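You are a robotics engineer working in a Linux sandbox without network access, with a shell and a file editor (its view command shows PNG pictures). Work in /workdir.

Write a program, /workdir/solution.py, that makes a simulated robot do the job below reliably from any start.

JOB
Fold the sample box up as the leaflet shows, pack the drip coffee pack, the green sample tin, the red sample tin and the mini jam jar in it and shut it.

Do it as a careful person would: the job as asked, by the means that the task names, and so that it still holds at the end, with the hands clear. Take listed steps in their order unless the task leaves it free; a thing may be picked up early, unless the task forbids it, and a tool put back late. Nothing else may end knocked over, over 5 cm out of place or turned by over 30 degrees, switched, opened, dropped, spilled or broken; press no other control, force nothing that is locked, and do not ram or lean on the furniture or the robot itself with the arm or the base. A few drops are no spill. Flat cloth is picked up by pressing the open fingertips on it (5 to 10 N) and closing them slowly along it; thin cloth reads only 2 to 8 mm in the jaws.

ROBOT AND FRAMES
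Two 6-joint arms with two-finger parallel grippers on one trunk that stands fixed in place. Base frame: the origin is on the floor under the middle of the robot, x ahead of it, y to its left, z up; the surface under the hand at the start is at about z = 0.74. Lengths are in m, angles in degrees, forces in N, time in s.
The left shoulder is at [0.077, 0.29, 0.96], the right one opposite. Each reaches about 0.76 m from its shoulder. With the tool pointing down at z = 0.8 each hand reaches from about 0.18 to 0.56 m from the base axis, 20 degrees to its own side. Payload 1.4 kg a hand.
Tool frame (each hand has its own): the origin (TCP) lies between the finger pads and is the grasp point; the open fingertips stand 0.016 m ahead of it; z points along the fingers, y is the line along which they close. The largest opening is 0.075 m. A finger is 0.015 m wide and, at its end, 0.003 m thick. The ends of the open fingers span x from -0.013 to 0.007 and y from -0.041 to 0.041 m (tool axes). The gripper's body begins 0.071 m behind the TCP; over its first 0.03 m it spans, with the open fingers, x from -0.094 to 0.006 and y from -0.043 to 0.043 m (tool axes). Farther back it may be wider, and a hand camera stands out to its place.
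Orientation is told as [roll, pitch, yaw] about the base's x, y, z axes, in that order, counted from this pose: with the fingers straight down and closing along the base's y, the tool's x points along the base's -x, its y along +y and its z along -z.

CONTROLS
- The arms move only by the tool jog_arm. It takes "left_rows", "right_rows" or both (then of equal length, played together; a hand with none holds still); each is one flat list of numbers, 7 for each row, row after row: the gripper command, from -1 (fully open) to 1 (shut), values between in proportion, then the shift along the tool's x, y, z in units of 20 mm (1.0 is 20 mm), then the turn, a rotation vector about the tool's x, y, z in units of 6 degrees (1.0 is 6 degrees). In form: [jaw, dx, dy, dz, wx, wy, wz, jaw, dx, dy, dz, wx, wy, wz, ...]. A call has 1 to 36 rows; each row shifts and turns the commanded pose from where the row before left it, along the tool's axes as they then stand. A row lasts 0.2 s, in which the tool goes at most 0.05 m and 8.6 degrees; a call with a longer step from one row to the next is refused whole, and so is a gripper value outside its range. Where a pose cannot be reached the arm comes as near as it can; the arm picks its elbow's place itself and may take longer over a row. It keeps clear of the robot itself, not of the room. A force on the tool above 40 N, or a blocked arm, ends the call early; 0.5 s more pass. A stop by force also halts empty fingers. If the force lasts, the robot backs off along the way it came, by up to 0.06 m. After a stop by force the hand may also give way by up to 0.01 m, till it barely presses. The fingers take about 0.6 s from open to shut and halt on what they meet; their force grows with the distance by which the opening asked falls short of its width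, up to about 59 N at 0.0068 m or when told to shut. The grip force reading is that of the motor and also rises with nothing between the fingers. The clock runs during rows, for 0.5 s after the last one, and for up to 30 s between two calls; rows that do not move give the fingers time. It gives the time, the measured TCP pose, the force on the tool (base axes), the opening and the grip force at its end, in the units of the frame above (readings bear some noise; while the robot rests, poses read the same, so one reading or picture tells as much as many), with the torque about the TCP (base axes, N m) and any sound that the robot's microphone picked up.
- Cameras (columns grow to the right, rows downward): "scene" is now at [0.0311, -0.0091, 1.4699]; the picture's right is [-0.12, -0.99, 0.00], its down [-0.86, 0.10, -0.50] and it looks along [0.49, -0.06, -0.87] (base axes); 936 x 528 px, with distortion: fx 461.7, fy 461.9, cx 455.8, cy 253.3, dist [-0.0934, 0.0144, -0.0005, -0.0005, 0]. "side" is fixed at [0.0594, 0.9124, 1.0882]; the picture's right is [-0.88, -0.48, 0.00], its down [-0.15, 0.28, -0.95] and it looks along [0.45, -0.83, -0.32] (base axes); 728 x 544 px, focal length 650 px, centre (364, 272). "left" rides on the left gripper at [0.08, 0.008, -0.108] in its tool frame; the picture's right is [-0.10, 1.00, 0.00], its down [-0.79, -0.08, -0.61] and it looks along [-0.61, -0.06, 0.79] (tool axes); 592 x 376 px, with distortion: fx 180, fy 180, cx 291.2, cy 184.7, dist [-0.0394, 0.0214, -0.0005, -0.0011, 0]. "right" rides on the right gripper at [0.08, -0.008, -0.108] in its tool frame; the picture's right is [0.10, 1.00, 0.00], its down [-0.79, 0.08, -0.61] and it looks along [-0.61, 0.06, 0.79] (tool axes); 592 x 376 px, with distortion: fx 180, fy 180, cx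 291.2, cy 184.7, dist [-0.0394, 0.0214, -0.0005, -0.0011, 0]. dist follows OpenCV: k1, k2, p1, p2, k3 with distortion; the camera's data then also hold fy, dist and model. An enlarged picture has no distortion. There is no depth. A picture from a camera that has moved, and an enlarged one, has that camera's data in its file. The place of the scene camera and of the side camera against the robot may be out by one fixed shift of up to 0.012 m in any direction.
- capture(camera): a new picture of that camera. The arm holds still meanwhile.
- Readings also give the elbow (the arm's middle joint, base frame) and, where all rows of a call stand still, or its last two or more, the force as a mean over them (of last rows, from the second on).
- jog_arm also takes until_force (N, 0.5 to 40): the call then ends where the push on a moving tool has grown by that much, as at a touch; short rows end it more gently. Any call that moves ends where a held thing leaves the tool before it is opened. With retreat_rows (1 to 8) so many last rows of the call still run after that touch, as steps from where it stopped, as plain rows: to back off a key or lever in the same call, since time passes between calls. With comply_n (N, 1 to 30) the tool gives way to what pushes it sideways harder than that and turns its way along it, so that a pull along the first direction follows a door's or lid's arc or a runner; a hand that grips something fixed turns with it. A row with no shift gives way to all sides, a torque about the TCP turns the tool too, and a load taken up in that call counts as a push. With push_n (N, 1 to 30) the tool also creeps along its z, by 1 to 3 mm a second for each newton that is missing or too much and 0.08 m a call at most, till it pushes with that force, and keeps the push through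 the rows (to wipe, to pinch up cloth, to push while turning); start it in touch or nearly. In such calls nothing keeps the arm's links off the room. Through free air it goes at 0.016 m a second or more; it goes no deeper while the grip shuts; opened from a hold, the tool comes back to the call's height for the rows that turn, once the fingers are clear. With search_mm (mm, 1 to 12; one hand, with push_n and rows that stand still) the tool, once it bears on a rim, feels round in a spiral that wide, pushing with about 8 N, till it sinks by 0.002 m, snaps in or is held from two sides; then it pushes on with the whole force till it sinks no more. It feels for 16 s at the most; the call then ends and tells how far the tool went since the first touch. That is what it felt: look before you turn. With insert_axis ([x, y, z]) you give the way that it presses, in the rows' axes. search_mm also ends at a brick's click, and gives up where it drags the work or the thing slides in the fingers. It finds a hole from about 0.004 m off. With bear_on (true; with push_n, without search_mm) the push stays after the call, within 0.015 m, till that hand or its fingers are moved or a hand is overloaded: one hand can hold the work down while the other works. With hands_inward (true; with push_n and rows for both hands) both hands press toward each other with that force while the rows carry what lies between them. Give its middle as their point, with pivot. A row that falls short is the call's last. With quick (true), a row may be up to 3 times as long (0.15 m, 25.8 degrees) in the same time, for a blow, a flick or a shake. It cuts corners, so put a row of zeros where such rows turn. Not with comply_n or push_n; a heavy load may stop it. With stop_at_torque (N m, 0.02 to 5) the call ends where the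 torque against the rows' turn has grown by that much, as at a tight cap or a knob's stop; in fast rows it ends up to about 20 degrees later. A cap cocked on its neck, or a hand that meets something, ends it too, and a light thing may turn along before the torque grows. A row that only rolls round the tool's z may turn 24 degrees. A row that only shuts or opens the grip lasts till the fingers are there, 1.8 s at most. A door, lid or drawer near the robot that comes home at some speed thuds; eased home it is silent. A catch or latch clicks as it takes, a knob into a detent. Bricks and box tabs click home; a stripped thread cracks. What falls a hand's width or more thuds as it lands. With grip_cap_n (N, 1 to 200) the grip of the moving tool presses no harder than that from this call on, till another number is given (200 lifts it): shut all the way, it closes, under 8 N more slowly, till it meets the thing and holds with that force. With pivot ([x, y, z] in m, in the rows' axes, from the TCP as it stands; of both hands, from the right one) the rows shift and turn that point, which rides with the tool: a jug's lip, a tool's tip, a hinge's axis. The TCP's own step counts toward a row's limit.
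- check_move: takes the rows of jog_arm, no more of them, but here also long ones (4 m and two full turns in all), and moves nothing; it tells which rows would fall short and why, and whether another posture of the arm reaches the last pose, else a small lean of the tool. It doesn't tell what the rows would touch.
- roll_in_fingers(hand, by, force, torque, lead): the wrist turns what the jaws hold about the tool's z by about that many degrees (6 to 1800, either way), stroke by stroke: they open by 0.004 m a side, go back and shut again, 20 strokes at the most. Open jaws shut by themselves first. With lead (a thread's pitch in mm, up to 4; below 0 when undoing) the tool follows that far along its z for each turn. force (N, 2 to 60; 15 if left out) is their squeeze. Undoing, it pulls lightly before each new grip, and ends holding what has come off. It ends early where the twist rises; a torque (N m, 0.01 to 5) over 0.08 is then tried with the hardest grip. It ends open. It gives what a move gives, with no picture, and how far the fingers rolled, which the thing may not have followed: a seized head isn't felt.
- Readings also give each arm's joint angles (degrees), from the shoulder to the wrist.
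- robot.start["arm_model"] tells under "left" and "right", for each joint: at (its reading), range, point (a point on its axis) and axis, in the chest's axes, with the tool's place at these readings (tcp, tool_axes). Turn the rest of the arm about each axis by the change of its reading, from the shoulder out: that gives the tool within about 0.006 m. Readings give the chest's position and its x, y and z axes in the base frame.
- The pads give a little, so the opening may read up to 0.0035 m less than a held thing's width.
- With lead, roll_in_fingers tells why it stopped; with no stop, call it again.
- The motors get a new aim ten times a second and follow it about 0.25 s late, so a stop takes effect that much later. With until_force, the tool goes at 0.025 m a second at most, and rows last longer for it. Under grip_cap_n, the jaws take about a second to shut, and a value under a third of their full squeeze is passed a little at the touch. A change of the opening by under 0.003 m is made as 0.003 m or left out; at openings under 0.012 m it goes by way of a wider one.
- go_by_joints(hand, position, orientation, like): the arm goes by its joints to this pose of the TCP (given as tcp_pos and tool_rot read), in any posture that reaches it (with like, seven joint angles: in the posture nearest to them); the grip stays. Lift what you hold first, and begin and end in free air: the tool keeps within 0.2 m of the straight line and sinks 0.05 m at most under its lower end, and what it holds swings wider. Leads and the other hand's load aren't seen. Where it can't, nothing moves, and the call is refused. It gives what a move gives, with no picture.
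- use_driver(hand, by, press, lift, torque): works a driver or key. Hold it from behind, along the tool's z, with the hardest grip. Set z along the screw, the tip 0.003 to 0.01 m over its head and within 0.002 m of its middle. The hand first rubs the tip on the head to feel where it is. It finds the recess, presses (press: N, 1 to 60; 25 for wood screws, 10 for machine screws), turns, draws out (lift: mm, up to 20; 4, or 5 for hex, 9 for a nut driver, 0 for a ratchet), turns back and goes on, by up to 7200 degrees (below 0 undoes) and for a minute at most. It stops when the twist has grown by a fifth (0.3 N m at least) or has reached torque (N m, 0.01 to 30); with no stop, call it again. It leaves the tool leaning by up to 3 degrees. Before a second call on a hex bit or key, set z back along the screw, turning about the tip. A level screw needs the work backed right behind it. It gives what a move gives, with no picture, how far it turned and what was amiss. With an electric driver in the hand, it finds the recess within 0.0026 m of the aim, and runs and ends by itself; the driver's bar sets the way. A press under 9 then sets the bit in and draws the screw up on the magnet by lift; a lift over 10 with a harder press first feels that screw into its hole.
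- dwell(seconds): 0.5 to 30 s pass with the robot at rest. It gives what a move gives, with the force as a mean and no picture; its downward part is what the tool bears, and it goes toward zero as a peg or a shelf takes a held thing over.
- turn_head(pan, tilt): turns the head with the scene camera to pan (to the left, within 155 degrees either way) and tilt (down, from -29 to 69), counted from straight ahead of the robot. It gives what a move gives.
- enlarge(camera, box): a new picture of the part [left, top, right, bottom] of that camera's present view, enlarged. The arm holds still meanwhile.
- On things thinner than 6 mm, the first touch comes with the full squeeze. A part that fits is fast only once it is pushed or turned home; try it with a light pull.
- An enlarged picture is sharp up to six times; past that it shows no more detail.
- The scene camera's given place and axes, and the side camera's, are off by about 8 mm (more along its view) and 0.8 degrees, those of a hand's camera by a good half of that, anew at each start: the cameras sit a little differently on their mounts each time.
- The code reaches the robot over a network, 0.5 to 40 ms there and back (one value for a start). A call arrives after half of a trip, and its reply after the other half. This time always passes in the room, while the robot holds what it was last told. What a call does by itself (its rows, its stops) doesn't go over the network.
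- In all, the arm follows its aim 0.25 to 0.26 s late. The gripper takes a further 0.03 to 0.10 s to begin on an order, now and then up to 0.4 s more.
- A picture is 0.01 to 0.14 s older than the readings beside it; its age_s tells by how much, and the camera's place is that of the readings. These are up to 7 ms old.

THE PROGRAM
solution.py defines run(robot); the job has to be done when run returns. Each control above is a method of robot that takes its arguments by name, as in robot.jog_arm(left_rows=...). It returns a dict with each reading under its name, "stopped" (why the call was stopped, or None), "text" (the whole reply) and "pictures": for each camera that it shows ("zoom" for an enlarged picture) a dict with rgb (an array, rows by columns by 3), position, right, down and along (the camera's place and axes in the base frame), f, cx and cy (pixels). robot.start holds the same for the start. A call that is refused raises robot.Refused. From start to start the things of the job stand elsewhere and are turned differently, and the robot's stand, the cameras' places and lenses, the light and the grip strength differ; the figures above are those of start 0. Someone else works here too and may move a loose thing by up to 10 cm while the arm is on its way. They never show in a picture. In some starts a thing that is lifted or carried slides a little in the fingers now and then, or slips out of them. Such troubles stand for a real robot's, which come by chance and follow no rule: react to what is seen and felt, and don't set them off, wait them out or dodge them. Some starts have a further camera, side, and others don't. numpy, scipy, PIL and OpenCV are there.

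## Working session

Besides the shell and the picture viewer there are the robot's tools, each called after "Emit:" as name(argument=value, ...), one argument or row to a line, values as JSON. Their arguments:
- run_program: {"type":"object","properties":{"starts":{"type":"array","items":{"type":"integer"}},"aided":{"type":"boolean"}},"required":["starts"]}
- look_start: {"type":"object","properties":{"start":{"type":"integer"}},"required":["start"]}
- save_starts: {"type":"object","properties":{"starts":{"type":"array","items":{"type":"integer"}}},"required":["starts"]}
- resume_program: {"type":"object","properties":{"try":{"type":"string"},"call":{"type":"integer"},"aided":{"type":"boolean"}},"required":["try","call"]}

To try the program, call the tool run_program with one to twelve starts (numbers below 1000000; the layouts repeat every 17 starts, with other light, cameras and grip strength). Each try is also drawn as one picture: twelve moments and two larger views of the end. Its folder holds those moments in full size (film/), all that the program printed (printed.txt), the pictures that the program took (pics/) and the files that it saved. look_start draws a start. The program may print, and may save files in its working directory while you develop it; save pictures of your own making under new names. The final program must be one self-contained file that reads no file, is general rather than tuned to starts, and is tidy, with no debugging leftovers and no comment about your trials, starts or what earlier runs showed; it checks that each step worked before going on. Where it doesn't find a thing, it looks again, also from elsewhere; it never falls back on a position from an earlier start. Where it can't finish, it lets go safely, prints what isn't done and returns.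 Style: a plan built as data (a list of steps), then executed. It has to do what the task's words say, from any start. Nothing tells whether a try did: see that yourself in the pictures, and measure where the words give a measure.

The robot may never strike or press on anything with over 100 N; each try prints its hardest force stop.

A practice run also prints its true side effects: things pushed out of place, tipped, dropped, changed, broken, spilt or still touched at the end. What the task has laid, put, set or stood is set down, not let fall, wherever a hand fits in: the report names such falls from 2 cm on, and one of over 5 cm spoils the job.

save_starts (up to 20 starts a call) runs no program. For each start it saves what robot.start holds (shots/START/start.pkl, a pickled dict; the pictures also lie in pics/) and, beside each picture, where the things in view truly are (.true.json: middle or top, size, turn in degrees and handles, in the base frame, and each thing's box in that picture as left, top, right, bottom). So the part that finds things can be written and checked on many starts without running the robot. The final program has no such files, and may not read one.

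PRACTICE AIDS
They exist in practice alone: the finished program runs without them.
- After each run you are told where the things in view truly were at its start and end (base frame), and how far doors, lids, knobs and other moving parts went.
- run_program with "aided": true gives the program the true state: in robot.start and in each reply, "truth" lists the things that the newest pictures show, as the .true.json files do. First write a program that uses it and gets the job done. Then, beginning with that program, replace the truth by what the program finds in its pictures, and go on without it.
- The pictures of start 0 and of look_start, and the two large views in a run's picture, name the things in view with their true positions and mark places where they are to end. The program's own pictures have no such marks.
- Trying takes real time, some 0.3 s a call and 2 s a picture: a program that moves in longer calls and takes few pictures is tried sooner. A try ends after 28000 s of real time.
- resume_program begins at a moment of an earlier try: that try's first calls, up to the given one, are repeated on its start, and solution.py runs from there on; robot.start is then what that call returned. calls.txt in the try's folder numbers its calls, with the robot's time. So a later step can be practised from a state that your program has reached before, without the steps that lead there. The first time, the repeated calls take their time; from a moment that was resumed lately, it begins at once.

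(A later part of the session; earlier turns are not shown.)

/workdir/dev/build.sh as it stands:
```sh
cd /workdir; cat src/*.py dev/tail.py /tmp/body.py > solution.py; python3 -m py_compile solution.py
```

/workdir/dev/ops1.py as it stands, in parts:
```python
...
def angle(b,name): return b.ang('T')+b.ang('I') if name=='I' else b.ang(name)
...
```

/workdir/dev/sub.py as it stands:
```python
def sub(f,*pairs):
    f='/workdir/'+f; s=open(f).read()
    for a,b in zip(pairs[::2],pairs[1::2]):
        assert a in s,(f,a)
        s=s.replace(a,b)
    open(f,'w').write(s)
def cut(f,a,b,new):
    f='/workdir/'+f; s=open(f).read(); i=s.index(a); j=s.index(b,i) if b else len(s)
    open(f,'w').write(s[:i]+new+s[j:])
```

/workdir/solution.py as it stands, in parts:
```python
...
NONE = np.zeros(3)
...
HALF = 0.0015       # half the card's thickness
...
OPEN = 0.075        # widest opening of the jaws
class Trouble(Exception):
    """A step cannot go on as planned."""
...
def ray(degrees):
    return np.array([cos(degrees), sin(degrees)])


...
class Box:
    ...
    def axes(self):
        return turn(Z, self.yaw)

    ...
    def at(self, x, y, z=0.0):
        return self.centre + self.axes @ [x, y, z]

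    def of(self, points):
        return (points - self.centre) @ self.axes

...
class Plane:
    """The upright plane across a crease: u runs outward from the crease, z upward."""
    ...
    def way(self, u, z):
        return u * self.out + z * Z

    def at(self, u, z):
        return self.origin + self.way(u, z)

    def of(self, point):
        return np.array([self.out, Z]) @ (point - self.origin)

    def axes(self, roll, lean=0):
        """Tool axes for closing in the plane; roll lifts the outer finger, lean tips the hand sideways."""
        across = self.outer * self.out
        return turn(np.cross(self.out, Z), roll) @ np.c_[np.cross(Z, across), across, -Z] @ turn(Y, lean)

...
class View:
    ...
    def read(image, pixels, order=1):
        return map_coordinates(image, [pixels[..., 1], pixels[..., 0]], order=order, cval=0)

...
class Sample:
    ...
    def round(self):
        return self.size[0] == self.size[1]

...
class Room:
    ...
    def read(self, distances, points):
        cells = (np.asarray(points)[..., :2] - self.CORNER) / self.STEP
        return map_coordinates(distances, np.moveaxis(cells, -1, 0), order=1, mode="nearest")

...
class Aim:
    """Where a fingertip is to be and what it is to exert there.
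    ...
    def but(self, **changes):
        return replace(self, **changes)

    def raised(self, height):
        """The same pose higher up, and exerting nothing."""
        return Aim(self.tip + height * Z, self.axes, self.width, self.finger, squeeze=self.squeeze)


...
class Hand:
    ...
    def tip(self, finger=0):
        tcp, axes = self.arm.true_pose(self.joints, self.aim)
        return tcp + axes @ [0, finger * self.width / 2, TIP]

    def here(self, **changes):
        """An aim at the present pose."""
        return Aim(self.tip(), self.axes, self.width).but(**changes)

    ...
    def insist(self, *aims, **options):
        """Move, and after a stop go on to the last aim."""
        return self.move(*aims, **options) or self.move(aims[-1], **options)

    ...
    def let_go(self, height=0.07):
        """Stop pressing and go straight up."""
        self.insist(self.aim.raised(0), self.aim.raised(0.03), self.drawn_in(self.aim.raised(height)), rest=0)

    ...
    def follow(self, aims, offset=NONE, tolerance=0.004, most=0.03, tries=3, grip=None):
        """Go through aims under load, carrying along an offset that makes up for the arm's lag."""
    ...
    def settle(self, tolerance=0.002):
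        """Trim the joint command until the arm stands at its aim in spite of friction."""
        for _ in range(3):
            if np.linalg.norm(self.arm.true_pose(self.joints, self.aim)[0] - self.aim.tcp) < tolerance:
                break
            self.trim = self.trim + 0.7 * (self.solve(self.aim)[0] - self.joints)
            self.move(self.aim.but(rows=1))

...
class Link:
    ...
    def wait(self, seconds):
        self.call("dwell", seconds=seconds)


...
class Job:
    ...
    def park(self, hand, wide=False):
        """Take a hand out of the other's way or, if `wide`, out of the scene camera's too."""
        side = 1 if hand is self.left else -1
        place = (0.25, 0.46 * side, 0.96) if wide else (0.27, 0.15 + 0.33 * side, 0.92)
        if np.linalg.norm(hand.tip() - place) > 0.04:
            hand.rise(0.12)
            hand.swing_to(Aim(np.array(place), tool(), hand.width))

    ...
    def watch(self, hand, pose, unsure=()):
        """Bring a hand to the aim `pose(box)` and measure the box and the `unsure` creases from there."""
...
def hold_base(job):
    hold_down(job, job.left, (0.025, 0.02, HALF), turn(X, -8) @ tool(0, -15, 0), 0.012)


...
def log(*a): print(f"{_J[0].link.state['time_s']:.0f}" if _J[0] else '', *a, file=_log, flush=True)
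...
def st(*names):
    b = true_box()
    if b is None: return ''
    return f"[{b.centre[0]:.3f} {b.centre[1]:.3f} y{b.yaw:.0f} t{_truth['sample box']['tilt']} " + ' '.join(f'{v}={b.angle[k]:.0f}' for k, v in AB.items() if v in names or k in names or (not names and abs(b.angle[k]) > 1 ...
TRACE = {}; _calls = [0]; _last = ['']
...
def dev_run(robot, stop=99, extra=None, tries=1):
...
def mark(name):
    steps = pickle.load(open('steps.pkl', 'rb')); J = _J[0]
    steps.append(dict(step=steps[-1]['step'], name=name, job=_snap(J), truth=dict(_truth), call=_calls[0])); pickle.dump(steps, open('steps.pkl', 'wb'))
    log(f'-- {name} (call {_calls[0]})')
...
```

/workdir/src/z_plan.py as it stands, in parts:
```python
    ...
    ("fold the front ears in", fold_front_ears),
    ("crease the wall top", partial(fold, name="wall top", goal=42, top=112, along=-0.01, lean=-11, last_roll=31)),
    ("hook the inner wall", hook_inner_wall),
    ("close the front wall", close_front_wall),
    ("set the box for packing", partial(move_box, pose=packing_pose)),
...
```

```bash
cd /workdir; cat src/f_fold.py src/d_job.py; ls runs | tail -30 | tr '\n' ' '
```

```text
# ------------------------------------------------------------------ folding the panels

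def span(length, inset, angle, roll):
    """Opening at which the outer finger holds a panel at an angle, the inner one `inset` inside its crease."""
    if angle - roll < 90:
        return length * cos(angle - roll) + inset * cos(roll) + HALF
    return (inset * sin(angle) + HALF) / sin(angle - roll)


def stroke(hand, plane, length, angle, lean, top, last_roll=40, dwell=5, press=22):
    """Bend a panel up by one stroke, to `top` at the most.

    The inner finger pins the card beside the crease.  The outer one closes on the panel's
    edge and lifts it as the hand rolls about the inner fingertip."""
    flat = angle < 13
    angle = 0 if flat else angle
    grip = 15 if flat else 12
    roll = first_roll = -2.3 if flat else np.interp(angle, [13, 35, 70], [-0.5, 1, 12])
    inset = min(0.045, (OPEN - 0.0055 - length * cos(angle - roll)) / cos(roll))
    aim = Aim(plane.at(-inset, HALF), plane.axes(roll, lean), OPEN, -plane.outer)
    hand.insist(aim.raised(0.008))
    hand.settle()

    def pressing(force, share):
        return hand.bearable(aim.but(force=-force * Z, torque=np.cross(share * OPEN * plane.out, -force * Z), rows=2))

    hand.insist(pressing(7, 0.5), pressing(press + 2, 0.5 * flat))
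    hand.trim = np.zeros(6)
    aim = aim.but(tip=hand.tip(aim.finger))
    inset = np.clip(-plane.of(aim.tip)[0], inset - 0.004, inset + 0.002)
    hand.insist(pressing(press + 2, 0.5 * flat).but(width=span(length, inset, angle, roll), squeeze=0.008, rows=4), rest=3, grip=grip)
    if flat:
        inset = np.clip(hand.width - length - HALF, inset - 0.006, inset)
    edge = length * sin(angle - roll) - inset * sin(roll)

    def bending(roll, angle, least):
        width = span(length, inset, angle, roll)
        return hand.bearable(aim.but(axes=plane.axes(roll, lean), width=width, force=-press * Z,
                                     squeeze=np.clip(width - least, 0, 0.007)))

    aims = []
    for roll in first_roll + (last_roll - first_roll) * np.array([0.17, 0.34, 0.5, 0.64, 0.77, 0.89, 1]):
        angle = np.clip(roll + np.degrees(np.arcsin(min(1, (inset * sin(roll) + edge) / length))), angle, roll + 75)
        aims.append(bending(roll, min(angle, top), span(length, inset, top, roll)))
        if angle > top - 8 or not hand.solve(aims[-1].but(axes=plane.axes(roll + 6, lean))):
            break
    if hand.move(*aims, step=0.02, swing=8, grip=grip) and (angle - roll > 42 or angle > top - 8):
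        least = span(length, inset, top, roll)
        hand.move(*[bending(roll, a, least - 0.003) for a in np.linspace(min(angle, top), top, 6)[1:]], step=0.02, rest=2, grip=18)
        if dwell and hand.width < least + 0.004:
            hand.link.wait(dwell)
    width, back = hand.width, max(first_roll, 4)
    aim = aim.but(tip=hand.tip(aim.finger))
    opening = [aim.but(axes=plane.axes(roll - (roll - back) * k / 8, lean), width=width + (OPEN - width) * k / 4, force=-11 * Z)
               for k in range(1, 5)]
    aim = aim.but(axes=plane.axes(back, lean))
    hand.insist(*opening, aim.but(force=-8 * Z), aim, aim.raised(0.008), step=0.02, rest=0)


def fold(job, name, goal, top, along=0.0, lean=0, **options):
    """Fold a panel up with the left hand till it stays at `goal` or more."""
    def over(box):
        plane = Plane(box, name, along)
        return Aim(plane.at(0.005, 0.075), plane.axes(0, lean))

    for _ in range(14):
        job.watch(job.left, over, {name: (0, 110)})
        if job.box.angle[name] >= goal:
            return
        if not bring_back(job):
            stroke(job.left, Plane(job.box, name, along), length_of(name), job.box.angle[name], lean, top, **options)
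    raise Trouble(f"the {name} does not stay up")


def hold_down(job, hand, place, axes, width, force=20):
    """Press the card to the table, so that the other hand can work on it."""
    def landing(box):
        return Aim(box.at(*place), box.axes @ axes, width)

    job.watch(hand, lambda box: landing(box).raised(0.075))
    if bring_back(job):
        job.watch(hand, lambda box: landing(box).raised(0.075))
    aim = landing(job.box)
    hand.insist(aim.raised(0.01), aim.but(force=-4 * Z, rows=2))
    hand.insist(hand.bearable(aim.but(tip=hand.tip(), force=-force * Z)), step=0.015)


def hold_base(job):
    hold_down(job, job.left, (0.025, 0.02, HALF), turn(X, -8) @ tool(0, -15, 0), 0.012)


def fold_ear(job, side, end, goal):
    """Sweep an ear in with one finger; a back ear is then pinched flat to its wall, to set it."""
    name, s, e = f"{side} {end} ear", 1 if side == "right" else -1, 1 if end == "back" else -1
    hand = job.left if end == "back" else job.right
    sweeping = turn(Y, 6 * s) @ tool(0, -30 * (e < 0), 90)
    pinching = turn(X, -16) @ tool(0, 0, 90)

    def aim(box, out, inward, axes=sweeping, finger=-s, width=0.045, push=(0, 0), height=0.01, **more):
        """`out` runs from the ear's crease along its wall, `inward` toward the box's middle."""
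        lead = 0 if axes is pinching else 0.0065 if e > 0 else 0.016
        return Aim(box.at(s * (0.0865 - inward), e * (0.076 + lead + out), height), box.axes @ axes, width, finger,
                   box.axes @ [-s * push[1], e * push[0], 0], **more)

    for attempt in range(5):
        job.watch(hand, lambda box: aim(box, 0.034, -0.02, height=0.075), {name: (0, 130 if attempt or job.box.angle[name] > 20 else 20)})
        angle, at = job.box.angle[name], partial(aim, job.box)
        if angle >= goal:
            return
        if angle < 45 or end == "front":
            hand.insist(at(0.034, -0.02, height=0.013))
            hand.settle(0.004)
            hand.trim = np.zeros(6)
            arc = [at(*0.034 * ray(a), push=2.2 * ray(a + 90)) for a in range(15, 91, 15)]
            hand.move(at(0.034, -0.005), *arc, at(-0.006, 0.034, push=(-2.2, 0)), at(-0.019, 0.031, push=(-2.4, 0)), step=0.02)
            if end == "front":
                job.link.wait(5)
            hand.insist(at(-0.002, 0.034, push=(-1.2, 0)), at(0.012, 0.034, push=(-0.5, 0)), at(0.028, 0.03), step=0.025, rest=0)
        if end == "back":
            at = partial(at, axes=pinching, finger=s, width=0.055, height=0.014)
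            hand.insist(at(0.042, 0.032))
            hand.settle(0.004)
            hand.trim = np.zeros(6)
            hand.move(at(0.01, 0.03, push=(-2, 0)), at(-0.02, 0.03, push=(-2.5, 0)), step=0.02)
            hand.move(at(-0.02, 0.028, width=0.034, push=(-2, 0), rows=2), at(-0.02, 0.012, width=0.014, push=(-1, 0), rows=3), rest=4, grip=10)
            job.link.wait(5)
            hand.insist(at(-0.02, 0.03, rows=3), at(0.022, 0.03), rest=0)
        hand.let_go()
    raise Trouble(f"the {name} does not stay in")


def fold_back_ears(job):
    hold_down(job, job.right, (0, -0.15 if job.box.angle["front wall"] < 20 else -0.035, HALF), tool(0, -28, 90), OPEN)
    for side in ("right", "left"):
        fold_ear(job, side, "back", 85)
    job.right.let_go()


def check_back_ears(job):
    """Fold the back ears in again if a hand has pushed them out, for they would stop the back wall."""
    ears = dict.fromkeys(("left back ear", "right back ear"), (60, 112))
    job.watch(job.left, lambda box: Aim(box.at(0, 0.11, 0.085), box.axes @ tool(0, 0, 90)), ears)
    if min(job.box.angle[name] for name in ears) < 85:
        fold_back_ears(job)
        job.park(job.right)


def fold_front_ears(job):
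    hold_base(job)
    for side in ("right", "left"):
        fold_ear(job, side, "front", 60)
    job.left.let_go()
    job.park(job.right)

# ------------------------------------------------------------------ looking at the work

class Job:
    """The robot, and what is known about the things before it."""

    def __init__(self, robot):
        self.link = Link(robot)
        self.left, self.right = self.hands = [Hand(self.link, name) for name in HANDS]
        self.box = Box((0.4, 0.15), 0)
        self.samples = samples()
        self.head_error = (NONE, NONE)
        self.table = self.room = self.pan = self.station = None

    def park(self, hand, wide=False):
        """Take a hand out of the other's way or, if `wide`, out of the scene camera's too."""
        side = 1 if hand is self.left else -1
        place = (0.25, 0.46 * side, 0.96) if wide else (0.27, 0.15 + 0.33 * side, 0.92)
        if np.linalg.norm(hand.tip() - place) > 0.04:
            hand.rise(0.12)
            hand.swing_to(Aim(np.array(place), tool(), hand.width))

    def clear_hands(self):
        """Stop pressing, let go, draw the fingers back and take both hands away."""
        for hand in self.hands:
            with suppress(Trouble, self.link.robot.Refused):
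                hand.trim = np.zeros(6)
                free = hand.here(width=min(OPEN, hand.width + 0.02), rows=4)
                hand.insist(free, hand.drawn_in(free.but(tip=free.tip - 0.04 * free.axes[:, 2] + 0.02 * Z)))
            with suppress(Trouble, self.link.robot.Refused):
                self.park(hand, wide=True)

    def overview(self):
        """A picture of the scene camera, whose own error is taken out."""
        view = View(self.link.picture("scene"), self.table)
        view.nudge(*self.head_error)
        view.sway = (0.004, 0.2)
        for solid in self.left.solids() + self.right.solids():
            view.hide(solid, 2)
        self.table = view.classify().table
        return view

    def look(self, hand):
        """A picture of one hand's camera, with the other hand left out."""
        return hand.look((self.right if hand is self.left else self.left).solids())

    def stand_back(self):
        """A picture of the scene camera with both hands out of its way."""
        for hand in self.hands:
            self.park(hand, wide=True)
        return self.overview()

    def watch(self, hand, pose, unsure=()):
        """Bring a hand to the aim `pose(box)` and measure the box and the `unsure` creases from there."""
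        for attempt in range(4):
            hand.travel(hand.drawn_in(pose(self.box).raised(0.02 * (attempt % 2))))
            found = fit_box([self.overview(), self.look(hand)], self.box, unsure)
            if found:
                shifted = np.linalg.norm(pose(found).tip - pose(self.box).tip) > 0.03
                self.box = found
                if not shifted:
                    return
            elif attempt:
                self.park(hand, wide=True)
                self.box = fit_box([self.overview()], self.box, unsure) or self.box
        raise Trouble("the box is lost from sight")


def find_blank(job):
    """Find the flat blank; its place in the scene picture fixes the common frame."""
    for job.pan in (8, 25, -8):
        job.link.call("turn_head", pan=job.pan, tilt=62)
        view = job.stand_back()
        eye, axes = view.eye, view.axes
        search_box(view, job.box, range(-180, 180, 4))
        view.sway = (0.008, 0.8)
        (share,), (count,) = refine([view], job.box, (11, 7, 3, 3))
        if share > 0.7 and count > 120:
            job.head_error = (view.eye - eye, axes @ between(axes, view.axes))
            job.room = Room(view)
            return
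    raise Trouble("the flat box is not to be seen")


def calibrate(job, side):
    """Calibrate one arm by pictures of the flat blank from several postures."""
    hand = getattr(job, side)
    y = job.box.centre[1]
    if hand is job.left:
        y = np.clip(y, 0.08, 0.25)
        poses = [(0.40, y + 0.05, tool(0, -10, 0)), (0.39, y + 0.12, tool(30, -15, 0)),
                 (0.39, y - 0.04, tool(-35, -15, 0)), (0.37, y + 0.12, tool(0, -10, 80)),
                 (0.36, y, turn(Y, 25) @ tool(0, -10, -90)), (0.44, y + 0.08, turn(Y, -30) @ tool(0, 0, -90)),
                 (0.38, y + 0.15, tool(0, -5, -60))]
    else:
        y = np.clip(y - 0.13, -0.1, 0.08)
        poses = [(0.39, y, tool(0, -20, 15)), (0.38, y, turn(X, 45) @ tool(0, -28, 0)),
                 (0.37, y - 0.05, turn(X, -15) @ tool(0, -22, 0)), (0.36, y + 0.04, tool(0, -35, 90)),
                 (0.34, y, turn(Y, -20) @ tool(0, -25, 90)), (0.36, y - 0.03, tool(10, -10, -45)),
                 (0.40, y, tool(20, -25, 45))]
    seen, good = [], []
    hand.arm.offsets, hand.arm.shift, hand.mount = np.zeros(6), np.zeros(3), np.zeros(6)
    for x, y, axes in poses:
        aim = Aim(np.array([x, y, TABLE + 0.115]), axes, 0.04)
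        if not hand.can(aim):
            continue
        hand.swing_to(aim)
        hand.move(aim)
        seen.append(hand.look())
        good = [view for view in seen if place_camera(hand, view, job.box, len(good))]
        if good:
            errors = hand.calibrate(good)
    found = fit_box([job.stand_back()], job.box, ())
    if found and not found.near(job.box, 0.005, 1.5):
        job.box = found
        raise Trouble("the blank has been moved")
    if len(good) < 4 or np.median(errors) > 0.003:
        raise Trouble(f"the {side} arm could not be calibrated")


def place_camera(hand, view, box, known):
    """Fit a view's camera to the blank, from the pose that `known` earlier views foretell."""
    doubt = 4.0 if known < 2 else 1.5
    view.sway, tries = (0.004 * doubt, doubt), []
    for spin in np.radians(doubt) * np.vstack([NONE, np.eye(3), -np.eye(3)]):
        view.eye, view.axes = hand.camera_pose(view.joints, view.mounted)
        view.nudge(NONE, spin)
        (share,), (count,) = refine([view], box.copy(), (34, 22, 14, 8, 4, 2, 2), slide=1e-5)
        tries.append((count, share, view.eye, view.axes))
    count, share, view.eye, view.axes = max(tries, key=lambda t: t[0])
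    return share > 0.7 and count > 50

110_start3 111_start3 112_start3 113_start3 114_start3 115_start3 116_start3 117_start3 118_start3 119_start1 119_start12 119_start2 119_start4 119_start5 119_start7 120_start1 121_start1 122_start1 123_start1 124_start1 125_start1 126_start1 127_start1 128_start1 129_start1 130_start1 131_start1 132_start1 133_start1 134_start1 
```

```bash
cd /workdir; for s in 1 4 7 12; do echo "--- $s"; awk '/== 11 /,/== 13 /' runs/119_start$s/log.txt | cut -c1-200 | head -60; done
```

```text
--- 1
365 == 11 crease the wall top (call 281, real 422) [0.401 0.138 y5 t0 L=78 R=77 LFe=75 RFe=74 LBe=95 RBe=94]
368   fit [ 3.  -2.1] -0 err [  0.9 -14.1] -0.2 T=0/-0 LFe=86/75 (0.3s)
380   fit [ 0.7 -0.4] 0 err [  1.6 -13.5] -0.2 T=8/7 LFe=86/75 (0.3s)
392   fit [ 0.4 -2.5] 0 err [  1. -14.] -0.2 T=13/11 LFe=86/75 (0.3s)
404   fit [-0.4 -2.5] -0 err [  0.5 -13.5] -0.2 T=18/16 LFe=86/75 (0.3s)
404 == 12 close the front wall (call 312, real 463) [0.402 0.132 y5 t0 L=78 R=77 LFe=75 RFe=74 LBe=95 RBe=94 T=16 I=2]
407   fit [-1.9  0.4] 0 err [ -1.3 -13.2] -0.1 LFe=86/75 (0.1s)
413   fit [-1.4 -0.3] -0 err [ -2.7 -10.4] -0.2 F=1/-0 T=15/16 LFe=85/75 (0.7s)
432   fit [ 0.3 -2.9] -0 err [ -2.5 -13.4] -0.3 F=34/33 T=19/17 LFe=85/75 (0.7s)
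492   fit [-4.3 36.9] -1 err [  1.3 -14.4] 0.1 T=34/42 I=12/4 (0.1s)
493   fit [-1.6  1.8] -0 err [ -0.4 -12.6] 0.0 T=33/42 I=11/4 (0.1s)
496   fit [ 1.4 -1.1] -0 err [  1.  -13.7] -0.1 T=33/42 I=11/4 (0.1s)
507   fit [1.9 1.1] -0 err [  0.3 -12.9] 0.1 T=33/42 I=11/4 (0.1s)
510   fit [-0.7  0.2] -0 err [ -0.4 -12.8] 0.0 T=32/42 I=11/4 (0.1s)
516   fit [-0.3 -0.2] -0 err [ -0.8 -13. ] -0.1 F=55/53 T=38/42 I=11/4 (0.7s)
569    !! stopped in row 2 (right hand): force 40 N latch_front_wall
580    !! heard: click, click latch_front_wall
586 == 13 set the box for packing (call 465, real 711) [0.403 0.136 y7 t0 L=89 R=89 LFe=90 RFe=90 LBe=94 RBe=93 F=90 T=80 I=100]
--- 4
391 == 11 crease the wall top (call 304, real 442) [0.406 0.152 y-3 t0 L=78 R=77 LFe=76 RFe=77 LBe=93 RBe=95]
394   fit [ 1.4 -1.2] -0 err [-1.5 -0.9] 0.5 T=4/-0 (0.3s)
406   fit [-0.6 -1.6] -0 err [-2.1 -1.4] 0.4 T=9/4 (0.3s)
418   fit [ 0.1 -0.4] -0 err [-1.  -1.8] 0.4 T=13/6 I=0/7 (0.3s)
431   fit [0.7 0.7] 0 err [-1.2 -1.1] 0.4 T=20/8 I=0/13 (0.3s)
431 == 12 close the front wall (call 335, real 486) [0.406 0.151 y-3 t0 L=78 R=77 LFe=76 RFe=76 LBe=93 RBe=95 T=8 I=13]
435   fit [-1.9 -1.6] -0 err [-3.1 -2.8] 0.2 T=21/8 I=0/13 (0.1s)
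441   fit [ 0.6 -0.7] -0 err [-2.5 -0.5] 1.2 F=0/0 T=19/8 I=0/13 (0.7s)
460   fit [-0.8 -1.9] 0 err [-3.3 -2.4] 1.2 F=33/32 T=23/9 I=0/14 (0.7s)
475    !! stopped in row 2 (right hand): the arm was blocked (hand on something outside) roll_inner_wall
478    !! stopped in row 7 (right hand): the arm was blocked (hand on something outside) roll_inner_wall
498   fit [ 6.5 62.6] -3 err [-3.8 -0.8] 0.4 T=35/17 (0.5s)
500   fit [-0.1  0.5] 0 err [-3.9 -0.2] 0.5 T=33/17 (0.1s)
503   fit [ 3.2 -0.7] -0 err [-0.7 -0.9] 0.3 T=30/17 (0.1s)
513   fit [0.3 3.3] -0 err [-1.5 -1.7] 0.5 T=30/17 (0.1s)
516   fit [-1.4  2.3] 0 err [-2.9  0.5] 0.6 T=27/17 (0.1s)
522   fit [-2.2 -1.5] -0 err [-5.  -0.9] 0.5 F=49/52 T=34/17 (0.7s)
539    !! stopped in row 2 (right hand): the arm was blocked (hand on something outside) roll_inner_wall
542    !! stopped in row 6 (right hand): the arm was blocked (hand on something outside) roll_inner_wall
546    !! stopped in row 3 (right hand): the arm was blocked (hand on something outside) roll_inner_wall
548    !! stopped in row 5 (right hand): the arm was blocked (hand on something outside) roll_inner_wall
550    !! stopped in row 6 (right hand): the arm was blocked (hand on something outside) roll_inner_wall
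553    !! stopped in row 6 (right hand): the arm was blocked (hand on something outside) roll_inner_wall
557    !! stopped in row 7 (right hand): the held thing left the tool roll_inner_wall
559    !! stopped in row 2 (right hand): the held thing left the tool roll_inner_wall
602 FAILED Trouble('the right hand cannot reach [0.391, 0.078, 0.762]') [('close_front_wall', 1628), ('latch_front_wall', 1608), ('follow', 860), ('insist', 813), ('move', 789)] [0.402 0.150 y-1 t0 L=
612   fit [-17.2   4.6] -1 err [-0.2  0.7] 0.8 I=10/73 (0.6s)
615   fit [-1.7 -3.3] -0 err [-1.9 -2.7] 0.8 I=10/73 (0.5s)
625   fit [-1.4 -0.6] -1 err [-0.1 -0.6] 0.3 T=34/28 I=10/73 (0.5s)
629   fit [-2.3  1.8] -0 err [-2.4  1.2] 0.2 T=35/28 I=10/73 (0.6s)
635   fit [ 0.2 -3.6] 0 err [-2.2 -2.4] 0.3 F=58/53 T=76/28 I=10/73 (0.7s)
648    !! stopped in row 2 (right hand): the held thing left the tool roll_inner_wall
652    !! stopped in row 2 (right hand): the arm was blocked (hand on something outside) roll_inner_wall
655    !! stopped in row 6 (right hand): the arm was blocked (hand on something outside) roll_inner_wall
660    !! stopped in row 2 (right hand): the arm was blocked (hand on something outside) roll_inner_wall
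662    !! stopped in row 6 (right hand): the arm was blocked (hand on something outside) roll_inner_wall
665    !! stopped in row 7 (right hand): the arm was blocked (hand on something outside) roll_inner_wall
667    !! stopped in row 7 (right hand): the arm was blocked (hand on something outside) roll_inner_wall
679    !! stopped in row 2 (right hand): the arm was blocked (hand on something outside) roll_inner_wall
682    !! stopped in row 6 (right hand): the arm was blocked (hand on something outside) roll_inner_wall
684    !! stopped in row 7 (right hand): the arm was blocked (hand on something outside) roll_inner_wall
686    !! stopped in row 7 (right hand): the arm was blocked (hand on something outside) roll_inner_wall
707   fit FAILED [0.419 0.205 y-6 t0 L=79 R=77 LFe=74 RFe=73 LBe=92 RBe=94 F=22 T=28 I=73]
709   fit FAILED [0.419 0.205 y-6 t0 L=79 R=77 LFe=74 RFe=73 LBe=92 RBe=94 F=22 T=28 I=73]
712   fit [ 4.7 40.2] -3 err [ -9.5 -22.2] 1.7 F=43/22 T=35/28 I=15/73 RFe=81/73 (0.4s)
714   fit [ 4.4 17.8] -0 err [-5.  -4.4] 1.3 F=38/22 T=34/28 I=15/73 RFe=80/73 (0.5s)
717   fit FAILED [0.419 0.205 y-6 t0 L=79 R=77 LFe=74 RFe=73 LBe=92 RBe=94 F=22 T=28 I=73]
718   fit FAILED [0.419 0.205 y-6 t0 L=79 R=77 LFe=74 RFe=73 LBe=92 RBe=94 F=22 T=28 I=73]
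721   fit [ -0.8 -10.6] 0 err [ -5.8 -15. ] 1.5 F=33/22 T=35/28 I=15/73 RFe=80/73 (0.1s)
723   fit [ 9.1 12.7] -1 err [ 3.2 -2.3] 0.9 F=32/22 T=36/28 I=15/73 RFe=80/73 (0.5s)
734   fit [4.  4.8] -1 err [ 2.3 -2.2] 0.3 F=31/19 T=36/28 I=15/73 RFe=79/73 (0.5s)
738   fit [-5.8  0.5] 0 err [-3.5 -1.7] 0.3 F=31/19 T=36/28 I=16/73 (0.5s)
744   fit [1.5 0.8] 0 err [-2. -1.] 0.4 F=17/19 T=69/28 I=16/73 (0.7s)
763   fit [-0.1 -1.7] 0 err [-2.1 -2.6] 0.5 F=17/19 T=80/28 I=19/73 (0.7s)
781   fit [0.8 1.1] -0 err [-1.3 -1.5] 0.5 F=17/19 T=75/28 I=20/73 (0.7s)
801   fit [-0.3 -1.8] 0 err [-1.6 -3.3] 0.5 F=17/19 T=78/28 I=22/73 (0.7s)
821   fit [-0.1  0.1] -0 err [-1.6 -3.2] 0.5 F=19/21 T=77/28 I=24/73 (0.9s)
838 FAILED Trouble('the front wall does not come up') [('close_front_wall', 1625), ('crease_front_wall', 1569)] [0.410 0.152 y-2 t0 L=79 R=77 LFe=74 RFe=73 LBe=92 RBe=94 F=21 T=28 I=73]
--- 7
408 == 11 crease the wall top (call 314, real 468) [0.405 0.146 y-1 t0 L=80 R=78 LFe=76 RFe=76 LBe=95 RBe=96]
411   fit [-0.1 -0.3] 0 err [-2.4  3.7] -0.0 T=2/-0 (0.3s)
424   fit [-0.1 -2. ] 0 err [-1.5  2.7] 0.0 T=7/6 (0.3s)
438   fit [ 0.2 -2. ] 0 err [-1.3  2.7] 0.0 T=12/10 (0.3s)
453   fit [ 0.8 -1. ] 0 err [-0.5  2.6] 0.1 T=15/12 (0.3s)
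453 == 12 close the front wall (call 349, real 518) [0.404 0.142 y-1 t0 L=80 R=78 LFe=76 RFe=76 LBe=95 RBe=96 T=12 I=2]
457   fit [-1.8 -1.5] -0 err [-2.3  1.2] -0.1  (0.1s)
463   fit [0.4 1.3] -0 err [-2.9  4.4] -0.2 F=0/-0 T=12/12 (0.8s)
483   fit [-1.3 -1.7] -0 err [-3.2  2.7] -0.3 F=35/35 T=18/14 (0.7s)
545   fit [ 4.2 39.4] -3 err [-1.1  2.1] -0.2 T=34/42 I=13/4 (0.3s)
547   fit [0.3 1.4] 0 err [-0.8  3.5] -0.1 T=32/42 I=12/4 (0.1s)
550   fit [ 1.6 -1. ] -0 err [0.8 2.5] -0.2 T=34/42 I=12/4 (0.1s)
560   fit [1.4 2.7] -0 err [1.6 1.7] -0.2 T=34/41 I=12/4 (0.1s)
563   fit [-2.4  3. ] 0 err [-0.8  4.7] -0.0 T=30/41 I=12/4 (0.1s)
569   fit [-1.3 -1.9] -0 err [-2.1  2.8] -0.2 F=56/55 T=37/41 I=12/4 (0.7s)
600    !! stopped in row 1 (right hand): the held thing left the tool latch_front_wall
621    !! stopped in row 2 (right hand): force 40 N latch_front_wall
631    !! heard: click, click latch_front_wall
636 == 13 set the box for packing (call 503, real 760) [0.405 0.141 y-2 t0 L=89 R=89 LFe=90 RFe=90 LBe=94 RBe=96 F=90 T=80 I=99]
--- 12
326 == 11 crease the wall top (call 251, real 378) [0.407 0.154 y-2 t0 L=76 R=76 LFe=75 RFe=76 LBe=93 RBe=94]
329   fit [ 1.9 -2.5] -0 err [-2.2 -6. ] 0.6 T=0/-0 (0.3s)
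341   fit [-0.3 -0.2] -0 err [-2.4 -6.2] 0.5 T=7/7 (0.3s)
354   fit [0.1 0.2] 0 err [-2.4 -5.9] 0.5 T=12/11 (0.3s)
366   fit [ 0.3 -3.3] -0 err [-2.1 -6.2] 0.5 T=17/14 (0.3s)
366 == 12 close the front wall (call 282, real 420) [0.407 0.151 y-2 t0 L=76 R=76 LFe=74 RFe=75 LBe=93 RBe=94 T=14 I=3]
369   fit [-1.4  0.1] -0 err [-3.5 -6.1] 0.4  (0.1s)
376   fit [ 1.3 -3. ] -0 err [-2.2 -2.1] 0.2 F=0/0 T=16/14 (0.7s)
395   fit [-2. -0.] 0 err [-4.2 -2.1] 0.3 F=34/33 T=19/16 (0.7s)
419    !! stopped in row 2 (right hand): the arm was blocked (hand on something outside) roll_inner_wall
446    !! heard: click, click latch_front_wall
452 == 13 set the box for packing (call 349, real 536) [0.406 0.141 y-3 t0 L=89 R=89 LFe=90 RFe=90 LBe=92 RBe=93 F=90 T=80 I=99]
```

```bash
cd /workdir; cat src/a_model.py | sed -n 1,241p
```

```text
"""Fold the sample box as its leaflet shows, pack the four samples and shut it.

The box is an articulated model that is fitted to the pictures before and after each
step.  The soft arms are first calibrated against the flat blank; they then press by
being commanded beyond the work, as far as the joints' stiffness asks for.

Box frame: origin in the middle of the base, x from the left to the right side wall,
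y from the front wall to the lid.  Lengths are in m and angles in degrees unless noted.
"""
from contextlib import suppress
from dataclasses import dataclass, field, replace
from functools import partial

import cv2
import numpy as np
from scipy.ndimage import map_coordinates
from scipy.optimize import least_squares
from scipy.spatial.transform import Rotation

X, Y, Z = np.eye(3)
NONE = np.zeros(3)
HANDS = ("left", "right")
TABLE = 0.74        # height of the table top
HALF = 0.0015       # half the card's thickness
TIP = 0.016         # from the TCP to the fingertips
OPEN = 0.075        # widest opening of the jaws


class Trouble(Exception):
    """A step cannot go on as planned."""


# --------------------------------------------------------------------------- geometry

def turn(axis, degrees):
    """Rotation matrix about a unit axis."""
    return cv2.Rodrigues(np.radians(degrees) * np.asarray(axis, float))[0]


def twist(vector):
    """Rotation matrix of a rotation vector in radians."""
    return cv2.Rodrigues(np.asarray(vector, float))[0]


def between(first, second):
    """Rotation vector (radians, axes of `first`) from one orientation to another."""
    return Rotation.from_matrix(first.T @ second).as_rotvec()


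def tool(roll=0, pitch=0, yaw=0):
    """Tool axes for the robot's roll, pitch and yaw."""
    return turn(Z, yaw) @ turn(Y, pitch) @ turn(X, roll) @ np.diag([-1.0, 1, -1])


def angles_of(axes):
    return Rotation.from_matrix(axes @ np.diag([-1.0, 1, -1])).as_euler("xyz", degrees=True)


def cos(degrees):
    return np.cos(np.radians(degrees))


def sin(degrees):
    return np.sin(np.radians(degrees))


def ray(degrees):
    return np.array([cos(degrees), sin(degrees)])


def unit(vectors):
    return vectors / (np.linalg.norm(vectors, axis=-1, keepdims=True) + 1e-12)


def dot(a, b):
    return (a * b).sum(-1)


# ---------------------------------------------------------------------------- the box

class Panel:
    """A convex piece of the flat blank, hinged to its parent (given in mm)."""

    def __init__(self, parent, hinge, outward, outline):
        self.parent = parent
        self.hinge = np.r_[hinge, 0] / 1000
        self.outward = np.r_[outward, 0.0]
        self.axis = np.cross(self.outward, Z)
        self.outline = np.c_[outline, np.zeros(len(outline))] / 1000
        self.middle = self.outline.mean(0)
        self.sides = np.roll(self.outline, -1, 0) - self.outline
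        normals = unit(np.cross(self.sides, Z))
        self.normals = normals * np.sign(dot(normals, self.outline - self.middle))[:, None]
        self.limits = dot(self.normals, self.outline)

    def holds(self, points):
        """Which points of the flat blank lie on this panel."""
        return (points @ self.normals.T <= self.limits).all(-1)


def blank():
    """The panels of the blank, parents first."""
    def across(parent, near, far, width, end=None):
        end = end or width
        return Panel(parent, (0, near), (0, np.sign(near)),
                     [(-width, near), (width, near), (end, far), (-end, far)])

    panels = {"base": Panel(None, (0, 0), (0, 1), [(-86.5, -79), (86.5, -79), (86.5, 79), (-86.5, 79)]),
              "front wall": across("base", -79, -129.4, 88),
              "wall top": across("front wall", -129.4, -136, 84.4),
              "inner wall": across("wall top", -136, -183.3, 84.4, 81.1),
              "back wall": across("base", 79, 129.5, 88),
              "lid": across("back wall", 129.5, 277.8, 82.6),
              "flap": across("lid", 277.8, 319.5, 77, 65.5)}
    wall = np.array([(86.5, -76), (137, -76), (137, 76), (86.5, 76)])
    ear = np.array([(90, 76), (135.1, 76), (135.1, 114.2), (125.3, 134.3), (90, 134.3)])
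    wing = np.array([(81.5, 136.3), (90.2, 138), (99, 143), (106.4, 151.9), (115.1, 165),
                     (124.2, 181.7), (124.2, 254.6), (81.5, 271)])
    for side, s in (("right", 1), ("left", -1)):
        panels[side + " wall"] = Panel("base", (86.5 * s, 0), (s, 0), wall * (s, 1))
        panels[side + " wing"] = Panel("lid", (81.5 * s, 205), (s, 0), wing * (s, 1))
        for end, e in (("back", 1), ("front", -1)):
            panels[f"{side} {end} ear"] = Panel(side + " wall", (112 * s, 76 * e), (0, e), ear * (s, e))
    return panels


PANELS = blank()
NAMES = list(PANELS)


def carried_by(name):
    """The panel and all that hang from it."""
    return [name] + [n for child, p in PANELS.items() if p.parent == name for n in carried_by(child)]


def length_of(name):
    """How far a panel, with all that hang from it, reaches out from its crease."""
    panel = PANELS[name]
    return max(((PANELS[n].outline - panel.hinge) @ panel.outward).max() for n in carried_by(name))


def rim_points(step=0.005):
    """Points along every panel's outline: panel index, place, outward normal."""
    index, places, normals = [], [], []
    for i, panel in enumerate(PANELS.values()):
        for corner, side, normal in zip(panel.outline, panel.sides, panel.normals):
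            length = np.linalg.norm(side)
            for s in np.linspace(0.004, length - 0.004, int(length / step)) * (length > 0.009):
                index.append(i)
                places.append(corner + side * s / length)
                normals.append(normal)
    return np.array(index), np.array(places), np.array(normals)


def face_points(step=0.01):
    """Points spread over every panel's face: panel index, place."""
    grid = np.stack(np.meshgrid(np.arange(-0.135, 0.14, step), np.arange(-0.185, 0.32, step), [0.0]), -1)
    grid = grid.reshape(-1, 3)
    inner = [grid[(grid @ p.normals.T < p.limits - 0.004).all(1)] for p in PANELS.values()]
    return np.repeat(np.arange(len(inner)), [len(g) for g in inner]), np.vstack(inner)


RIM = rim_points()
FACES = face_points()


class Box:
    """Where the box lies and how far each crease is folded."""

    def __init__(self, place, yaw, angle=None):
        self.centre = np.r_[place[:2], TABLE + HALF]
        self.yaw = yaw
        self.angle = dict(angle or dict.fromkeys(NAMES, 0.0))

    def copy(self):
        return Box(self.centre, self.yaw, self.angle)

    @property
    def axes(self):
        return turn(Z, self.yaw)

    def near(self, other, distance, degrees):
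        return np.linalg.norm(self.centre - other.centre) < distance and abs(self.yaw - other.yaw) < degrees

    def at(self, x, y, z=0.0):
        return self.centre + self.axes @ [x, y, z]

    def of(self, points):
        return (points - self.centre) @ self.axes

    def frames(self):
        """Rotation and shift of each panel, from the flat blank to the base frame."""
        found = {"base": (self.axes, self.centre)}
        for name in NAMES[1:]:
            panel = PANELS[name]
            axes, shift = found[panel.parent]
            fold = turn(panel.axis, self.angle[name])
            found[name] = axes @ fold, shift + axes @ (panel.hinge - fold @ panel.hinge)
        return np.array([f[0] for f in found.values()]), np.array([f[1] for f in found.values()])

    def outlines(self):
        return [p.outline @ axes.T + shift for p, axes, shift in zip(PANELS.values(), *self.frames())]


def first_hit(frames, eye, points, skip):
    """For the rays from `eye` through `points`: how far behind each point the nearest
    panel other than `skip` lies (inf for none), and that panel's index."""
    rays = points - eye
    far = np.linalg.norm(rays, axis=1)
    depth = np.full((len(NAMES), len(points)), np.inf)
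    for i, (panel, axes, shift) in enumerate(zip(PANELS.values(), *frames)):
        start, way = (eye - shift) @ axes, rays @ axes
        share = -start[2] / np.where(np.abs(way[:, 2]) < 1e-9, 1e-9, way[:, 2])
        hit = (share > 0) & (skip != i) & panel.holds(start + share[:, None] * way)
        depth[i, hit] = (share[hit] - 1) * far[hit]
    return depth.min(0), depth.argmin(0)



class Plane:
    """The upright plane across a crease: u runs outward from the crease, z upward."""

    def __init__(self, box, name, along=0.0):
        panel = PANELS[name]
        self.origin = box.at(*(panel.hinge + along * np.abs(panel.axis)))
        self.out = box.axes @ panel.outward
        self.outer = int(panel.outward.sum())     # the finger on the outer side

    def way(self, u, z):
        return u * self.out + z * Z

    def at(self, u, z):
        return self.origin + self.way(u, z)

    def of(self, point):
        return np.array([self.out, Z]) @ (point - self.origin)

    def axes(self, roll, lean=0):
        """Tool axes for closing in the plane; roll lifts the outer finger, lean tips the hand sideways."""
        across = self.outer * self.out
        return turn(np.cross(self.out, Z), roll) @ np.c_[np.cross(Z, across), across, -Z] @ turn(Y, lean)
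```

```bash
cd /workdir; cp src/g_front.py /tmp/g_front_hook.py; cat > src/g_front.py <<'EOF'


# ---------------------------------------------------------------------- the front wall

WALLED = {"front wall": 90, "wall top": 80, "inner wall": 100, "right wall": 89, "left wall": 89,
          "right front ear": 90, "left front ear": 90}


class FrontWall:
    """Aims for the right hand on the front wall, which stands at `wall` degrees while the
    inner wall points to `inner` degrees; `reach` is measured along the inner wall."""

    def __init__(self, box):
        self.plane = Plane(box, "front wall", -0.02)

    @staticmethod
    def spot(wall, inner, reach, gap=HALF):
        """A place on the inner wall's outer face."""
        return 0.0504 * ray(wall) + 0.0066 * ray(min(inner, wall + 80)) + reach * ray(inner) - gap * ray(inner + 90)

    def pinching(self, wall, inner, pull=0, width=0.003, squeeze=OPEN, reach=0.025, **more):
        """The inner wall lies between the fingers, which pull the front wall up."""
        plane = self.plane
        return Aim(plane.at(*self.spot(wall, inner, reach)), plane.axes(inner - 90, np.interp(inner, (45, 100), (-15, -23))), width, plane.outer,
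                   plane.way(*pull * ray((wall + inner) / 2 + 90)), squeeze=squeeze, **more)

    def bending(self, wall, inner, moment, **more):
        """The fingers hold the wall top too, so that only its crease with the front wall can bend."""
        plane = self.plane
        return self.pinching(wall, inner, reach=-0.0055, **more).but(
            force=plane.way(*-moment / 0.05 * ray(wall + 90)), torque=moment * np.cross(plane.out, Z))

    def astride(self, u, z, width, tilt, press=0, push=0, **more):
        """The outer fingertip, at (u, z), props the front wall; the inner one presses the inner wall down."""
        plane = self.plane
        return Aim(plane.at(u, z), plane.axes(-tilt, np.interp(tilt, (0, 30), (-25, -12))), width, plane.outer, plane.way(-push, -press),
                   np.cross(plane.way(*width * ray(-tilt)), press * Z), **more)

    def rolling(self, inner, press, push):
        height = np.interp(inner, (180, 220), (0.034, 0.026))
        u, z = self.spot(90, inner, 0.035, 0.002) - (0.003, height)
        return self.astride(0.003, height, np.hypot(u, z), np.degrees(np.arctan2(z, -u)), press, push, rows=2)


def look_at_front_wall(job):
    """Measure the front wall's angle, and the inner wall's against it."""
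    job.box.angle["inner wall"] = 0
    job.watch(job.right, lambda box: FrontWall(box).pinching(0, 42, 0, 0.05, 0).but(tip=box.at(-0.02, -0.215, 0.07)),
              {"front wall": (0, 95), "wall top": (4, 110)})
    return job.box.angle["front wall"], job.box.angle["wall top"]


def lift_front_wall(job, wall, bend):
    """Scoop the inner wall up and pull the front wall up by it."""
    hand, front = job.right, FrontWall(job.box)
    slope = max(42, wall + bend)
    u, z = front.spot(wall, wall + bend, 0.047) - 0.024 * ray(slope)
    under = front.pinching(0, 42, 0, 0.05, 0).but(tip=front.plane.at(u, max(z, 0.005)))
    hand.insist(under.but(tip=under.tip + front.plane.way(0.04, 0.002)))
    hand.settle(0.003)
    hand.insist(under, step=0.012)
    hand.trim = np.zeros(6)
    hand.insist(front.pinching(wall + 3, slope, 1, 0.02, 0, rows=3), front.pinching(wall + 3, slope, 1, rows=3), rest=5, grip=15)
    hand.follow([front.pinching(*row, 3) for row in ((25, 58), (45, 69), (66, 84))], tolerance=0.006, tries=2)
    job.link.wait(3)
    free = front.pinching(36, 63, 0, 0.025, 0, rows=3)
    hand.insist(front.pinching(50, 72, 1.5), front.pinching(36, 63), free, free.but(tip=free.tip - 0.045 * free.axes[:, 2]), rest=0)


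def bend_wall_top(job, wall, bend):
    """Crease the wall top, for the tabs reach their slots only where it gives way."""
    hand, front = job.right, FrontWall(job.box)
    held = front.bending(wall, wall + bend, 0, rows=3)
    around = held.but(finger=0, width=0.03, squeeze=0)
    hand.insist(around.but(tip=around.tip - 0.07 * around.axes[:, 2]), around)
    hand.settle()
    hand.insist(held, rest=5, grip=30)
    hand.trim = np.zeros(6)
    low = min(wall, 30)
    hand.follow([front.bending(low, low + angle, 0.2) for angle in (40, 62, 84)], tolerance=0.003, most=0.02)
    job.link.wait(3)
    free = front.bending(wall, wall + 44, 0, rows=3).but(finger=0, width=0.03, squeeze=0)
    hand.insist(front.bending(wall, wall + 44, 0), free, free.but(tip=free.tip - 0.07 * free.axes[:, 2]), rest=0)


def crease_front_wall(job):
    """Bring the front wall and the wall top to stay bent; returns their angles."""
    for _ in range(7):
        mark('look')
        wall, bend = look_at_front_wall(job)
        if wall < 22:
            lift_front_wall(job, wall, bend)
        elif bend < 33:
            bend_wall_top(job, wall, bend)
        else:
            return wall, bend
    raise Trouble("the front wall does not stay bent")


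def roll_inner_wall(job, wall, bend):
    """Push the front wall up and roll the inner wall over the ears; tells whether it went down behind them."""
    hand, front = job.right, FrontWall(job.box)
    u, z = front.spot(wall, wall + bend, 0.035) + 0.055 * ray(-55)
    near = front.astride(u + 0.012, max(z, 0.02), 0.055, 55)
    hand.insist(near.but(tip=near.tip + front.plane.way(0.02, 0.04)), near, step=0.02)
    hand.settle(0.003)
    hand.trim = np.zeros(6)
    props = [front.astride(u, 0.033, 0.055, 55, push=push) for u, push in ((0.035, 2.5), (0.016, 4), (0.003, 6)) if u < front.plane.of(near.tip)[0]]
    offset = hand.follow(props, NONE, 0.003, 0.015, tries=2) * (1, 1, 0)
    for row in ((148, 2, 6), (160, 4, 6), (170, 7, 5), (178, 11, 3), (182, 16, 3), (185, 20, 3)):
        aim = front.rolling(*row)
        hand.insist(aim.but(tip=aim.tip + offset), rest=0, step=0.02, grip=30)
    for _ in range(30):
        job.link.wait(1.5)
        if _ % 3 == 0: log(round(front.plane.of(hand.tip(-front.plane.outer))[1]*1000), st('L','R','LFe','RFe','F','T','I').split(' t')[-1])
        if front.plane.of(hand.tip(-front.plane.outer))[1] < 0.040:
            return True
    return False


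def latch_front_wall(job):
    """Pinch the inner wall upright and stroke it down till its tabs click; tells whether they did."""
    hand, front, heard = job.right, FrontWall(job.box), job.link.clicks
    u = front.plane.of(hand.tip(front.plane.outer))[0]
    hand.follow([front.astride(u, 0.018, 0.034, 15, 6, rows=2)], NONE, 0.005, 0.008, tries=2)
    for tilt, grip in ((-2, 20), (-4, 25), (3, 25), (-8, 30), (0, 35), (-2, 20)):
        hand.follow([front.astride(u, 0.014, 0.026, tilt, 4, rows=2)], NONE, 0.005, 0.008, tries=2)
        hand.insist(front.astride(u, 0.014, 0.01, tilt, squeeze=OPEN, rows=4), rest=5, grip=grip)
        if hand.width < 0.0075:
            break
        if hand.width < 0.0135 and job.link.clicks < heard + 2:
            hand.insist(front.astride(u, 0.014, 0.02, tilt, rows=2), front.astride(u, 0.027, 0.02, tilt, rows=2))
            hand.insist(front.astride(u, 0.027, 0.01, tilt, squeeze=OPEN, rows=4), rest=8, grip=5)
            hand.insist(front.astride(u, 0.02, 0.01, tilt, 18, squeeze=OPEN, rows=4), rest=2)
        if job.link.clicks >= heard + 2:
            return True
    return False


def close_front_wall(job):
    hand = job.right
    for _ in range(5):
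        hold_base(job)
        caught = roll_inner_wall(job, *crease_front_wall(job))
        job.left.let_go()
        job.park(job.left)
        latched = caught and latch_front_wall(job)
        free = hand.here(width=0.035 if latched else OPEN, rows=4)
        hand.insist(hand.here(), free, free.raised(0.08))
        job.park(hand)
        job.box.angle.update(WALLED if latched else {"front wall": 50, "wall top": 42, "inner wall": 0})
        if latched:
            return
    raise Trouble("the front wall's tabs do not click home")
EOF
python - <<'EOF'
exec(open('/workdir/dev/sub.py').read())
sub('src/z_plan.py','goal=42, top=112, along','goal=15, top=85, along','    ("hook the inner wall", hook_inner_wall),\n','')
EOF
grep -n "wall top" src/z_plan.py; grep -n "wall top\"" /tmp/*.py 2>/dev/null | grep partial | head -3
cat > /tmp/body.py <<'EOF'
def run(robot):
    TRACE['front wall'] = ('L R LFe RFe F T I', [1, 2])
    dev_run(robot, stop=13)
EOF
sh dev/build.sh; python -c "import ast;ast.parse(open('/workdir/solution.py').read())"; grep -n "^==\|^[0-9]* ==" runs/131_start1/log.txt runs/130_start1/log.txt | cut -c1-150
```

```text
17:    ("crease the wall top", partial(fold, name="wall top", goal=15, top=85, along=-0.01, lean=-11, last_roll=31)),
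runs/131_start1/log.txt:2:510 == 13 close the front wall (call 390, real 171) [0.411 0.141 y7 t0 L=77 R=78 LFe=75 RFe=71 LBe=94 RBe=93 T=60 I=5]
runs/130_start1/log.txt:2:314 == 10 fold the front ears in (call 241, real 2) [0.402 0.137 y6 t0 L=80 R=77 LBe=95 RBe=94]
runs/130_start1/log.txt:8:364 == 11 crease the wall top (call 281, real 55) [0.402 0.138 y6 t0 L=77 R=78 LFe=76 RFe=72 LBe=95 RBe=94]
runs/130_start1/log.txt:71:482 == 12 hook the inner wall (call 372, real 186) [0.404 0.139 y6 t0 L=77 R=78 LFe=75 RFe=71 LBe=94 RBe=93 T=55 I=5]
runs/130_start1/log.txt:74:510 == 13 close the front wall (call 390, real 217) [0.411 0.141 y7 t0 L=77 R=78 LFe=75 RFe=71 LBe=94 RBe=93 T=60 I=5]
```

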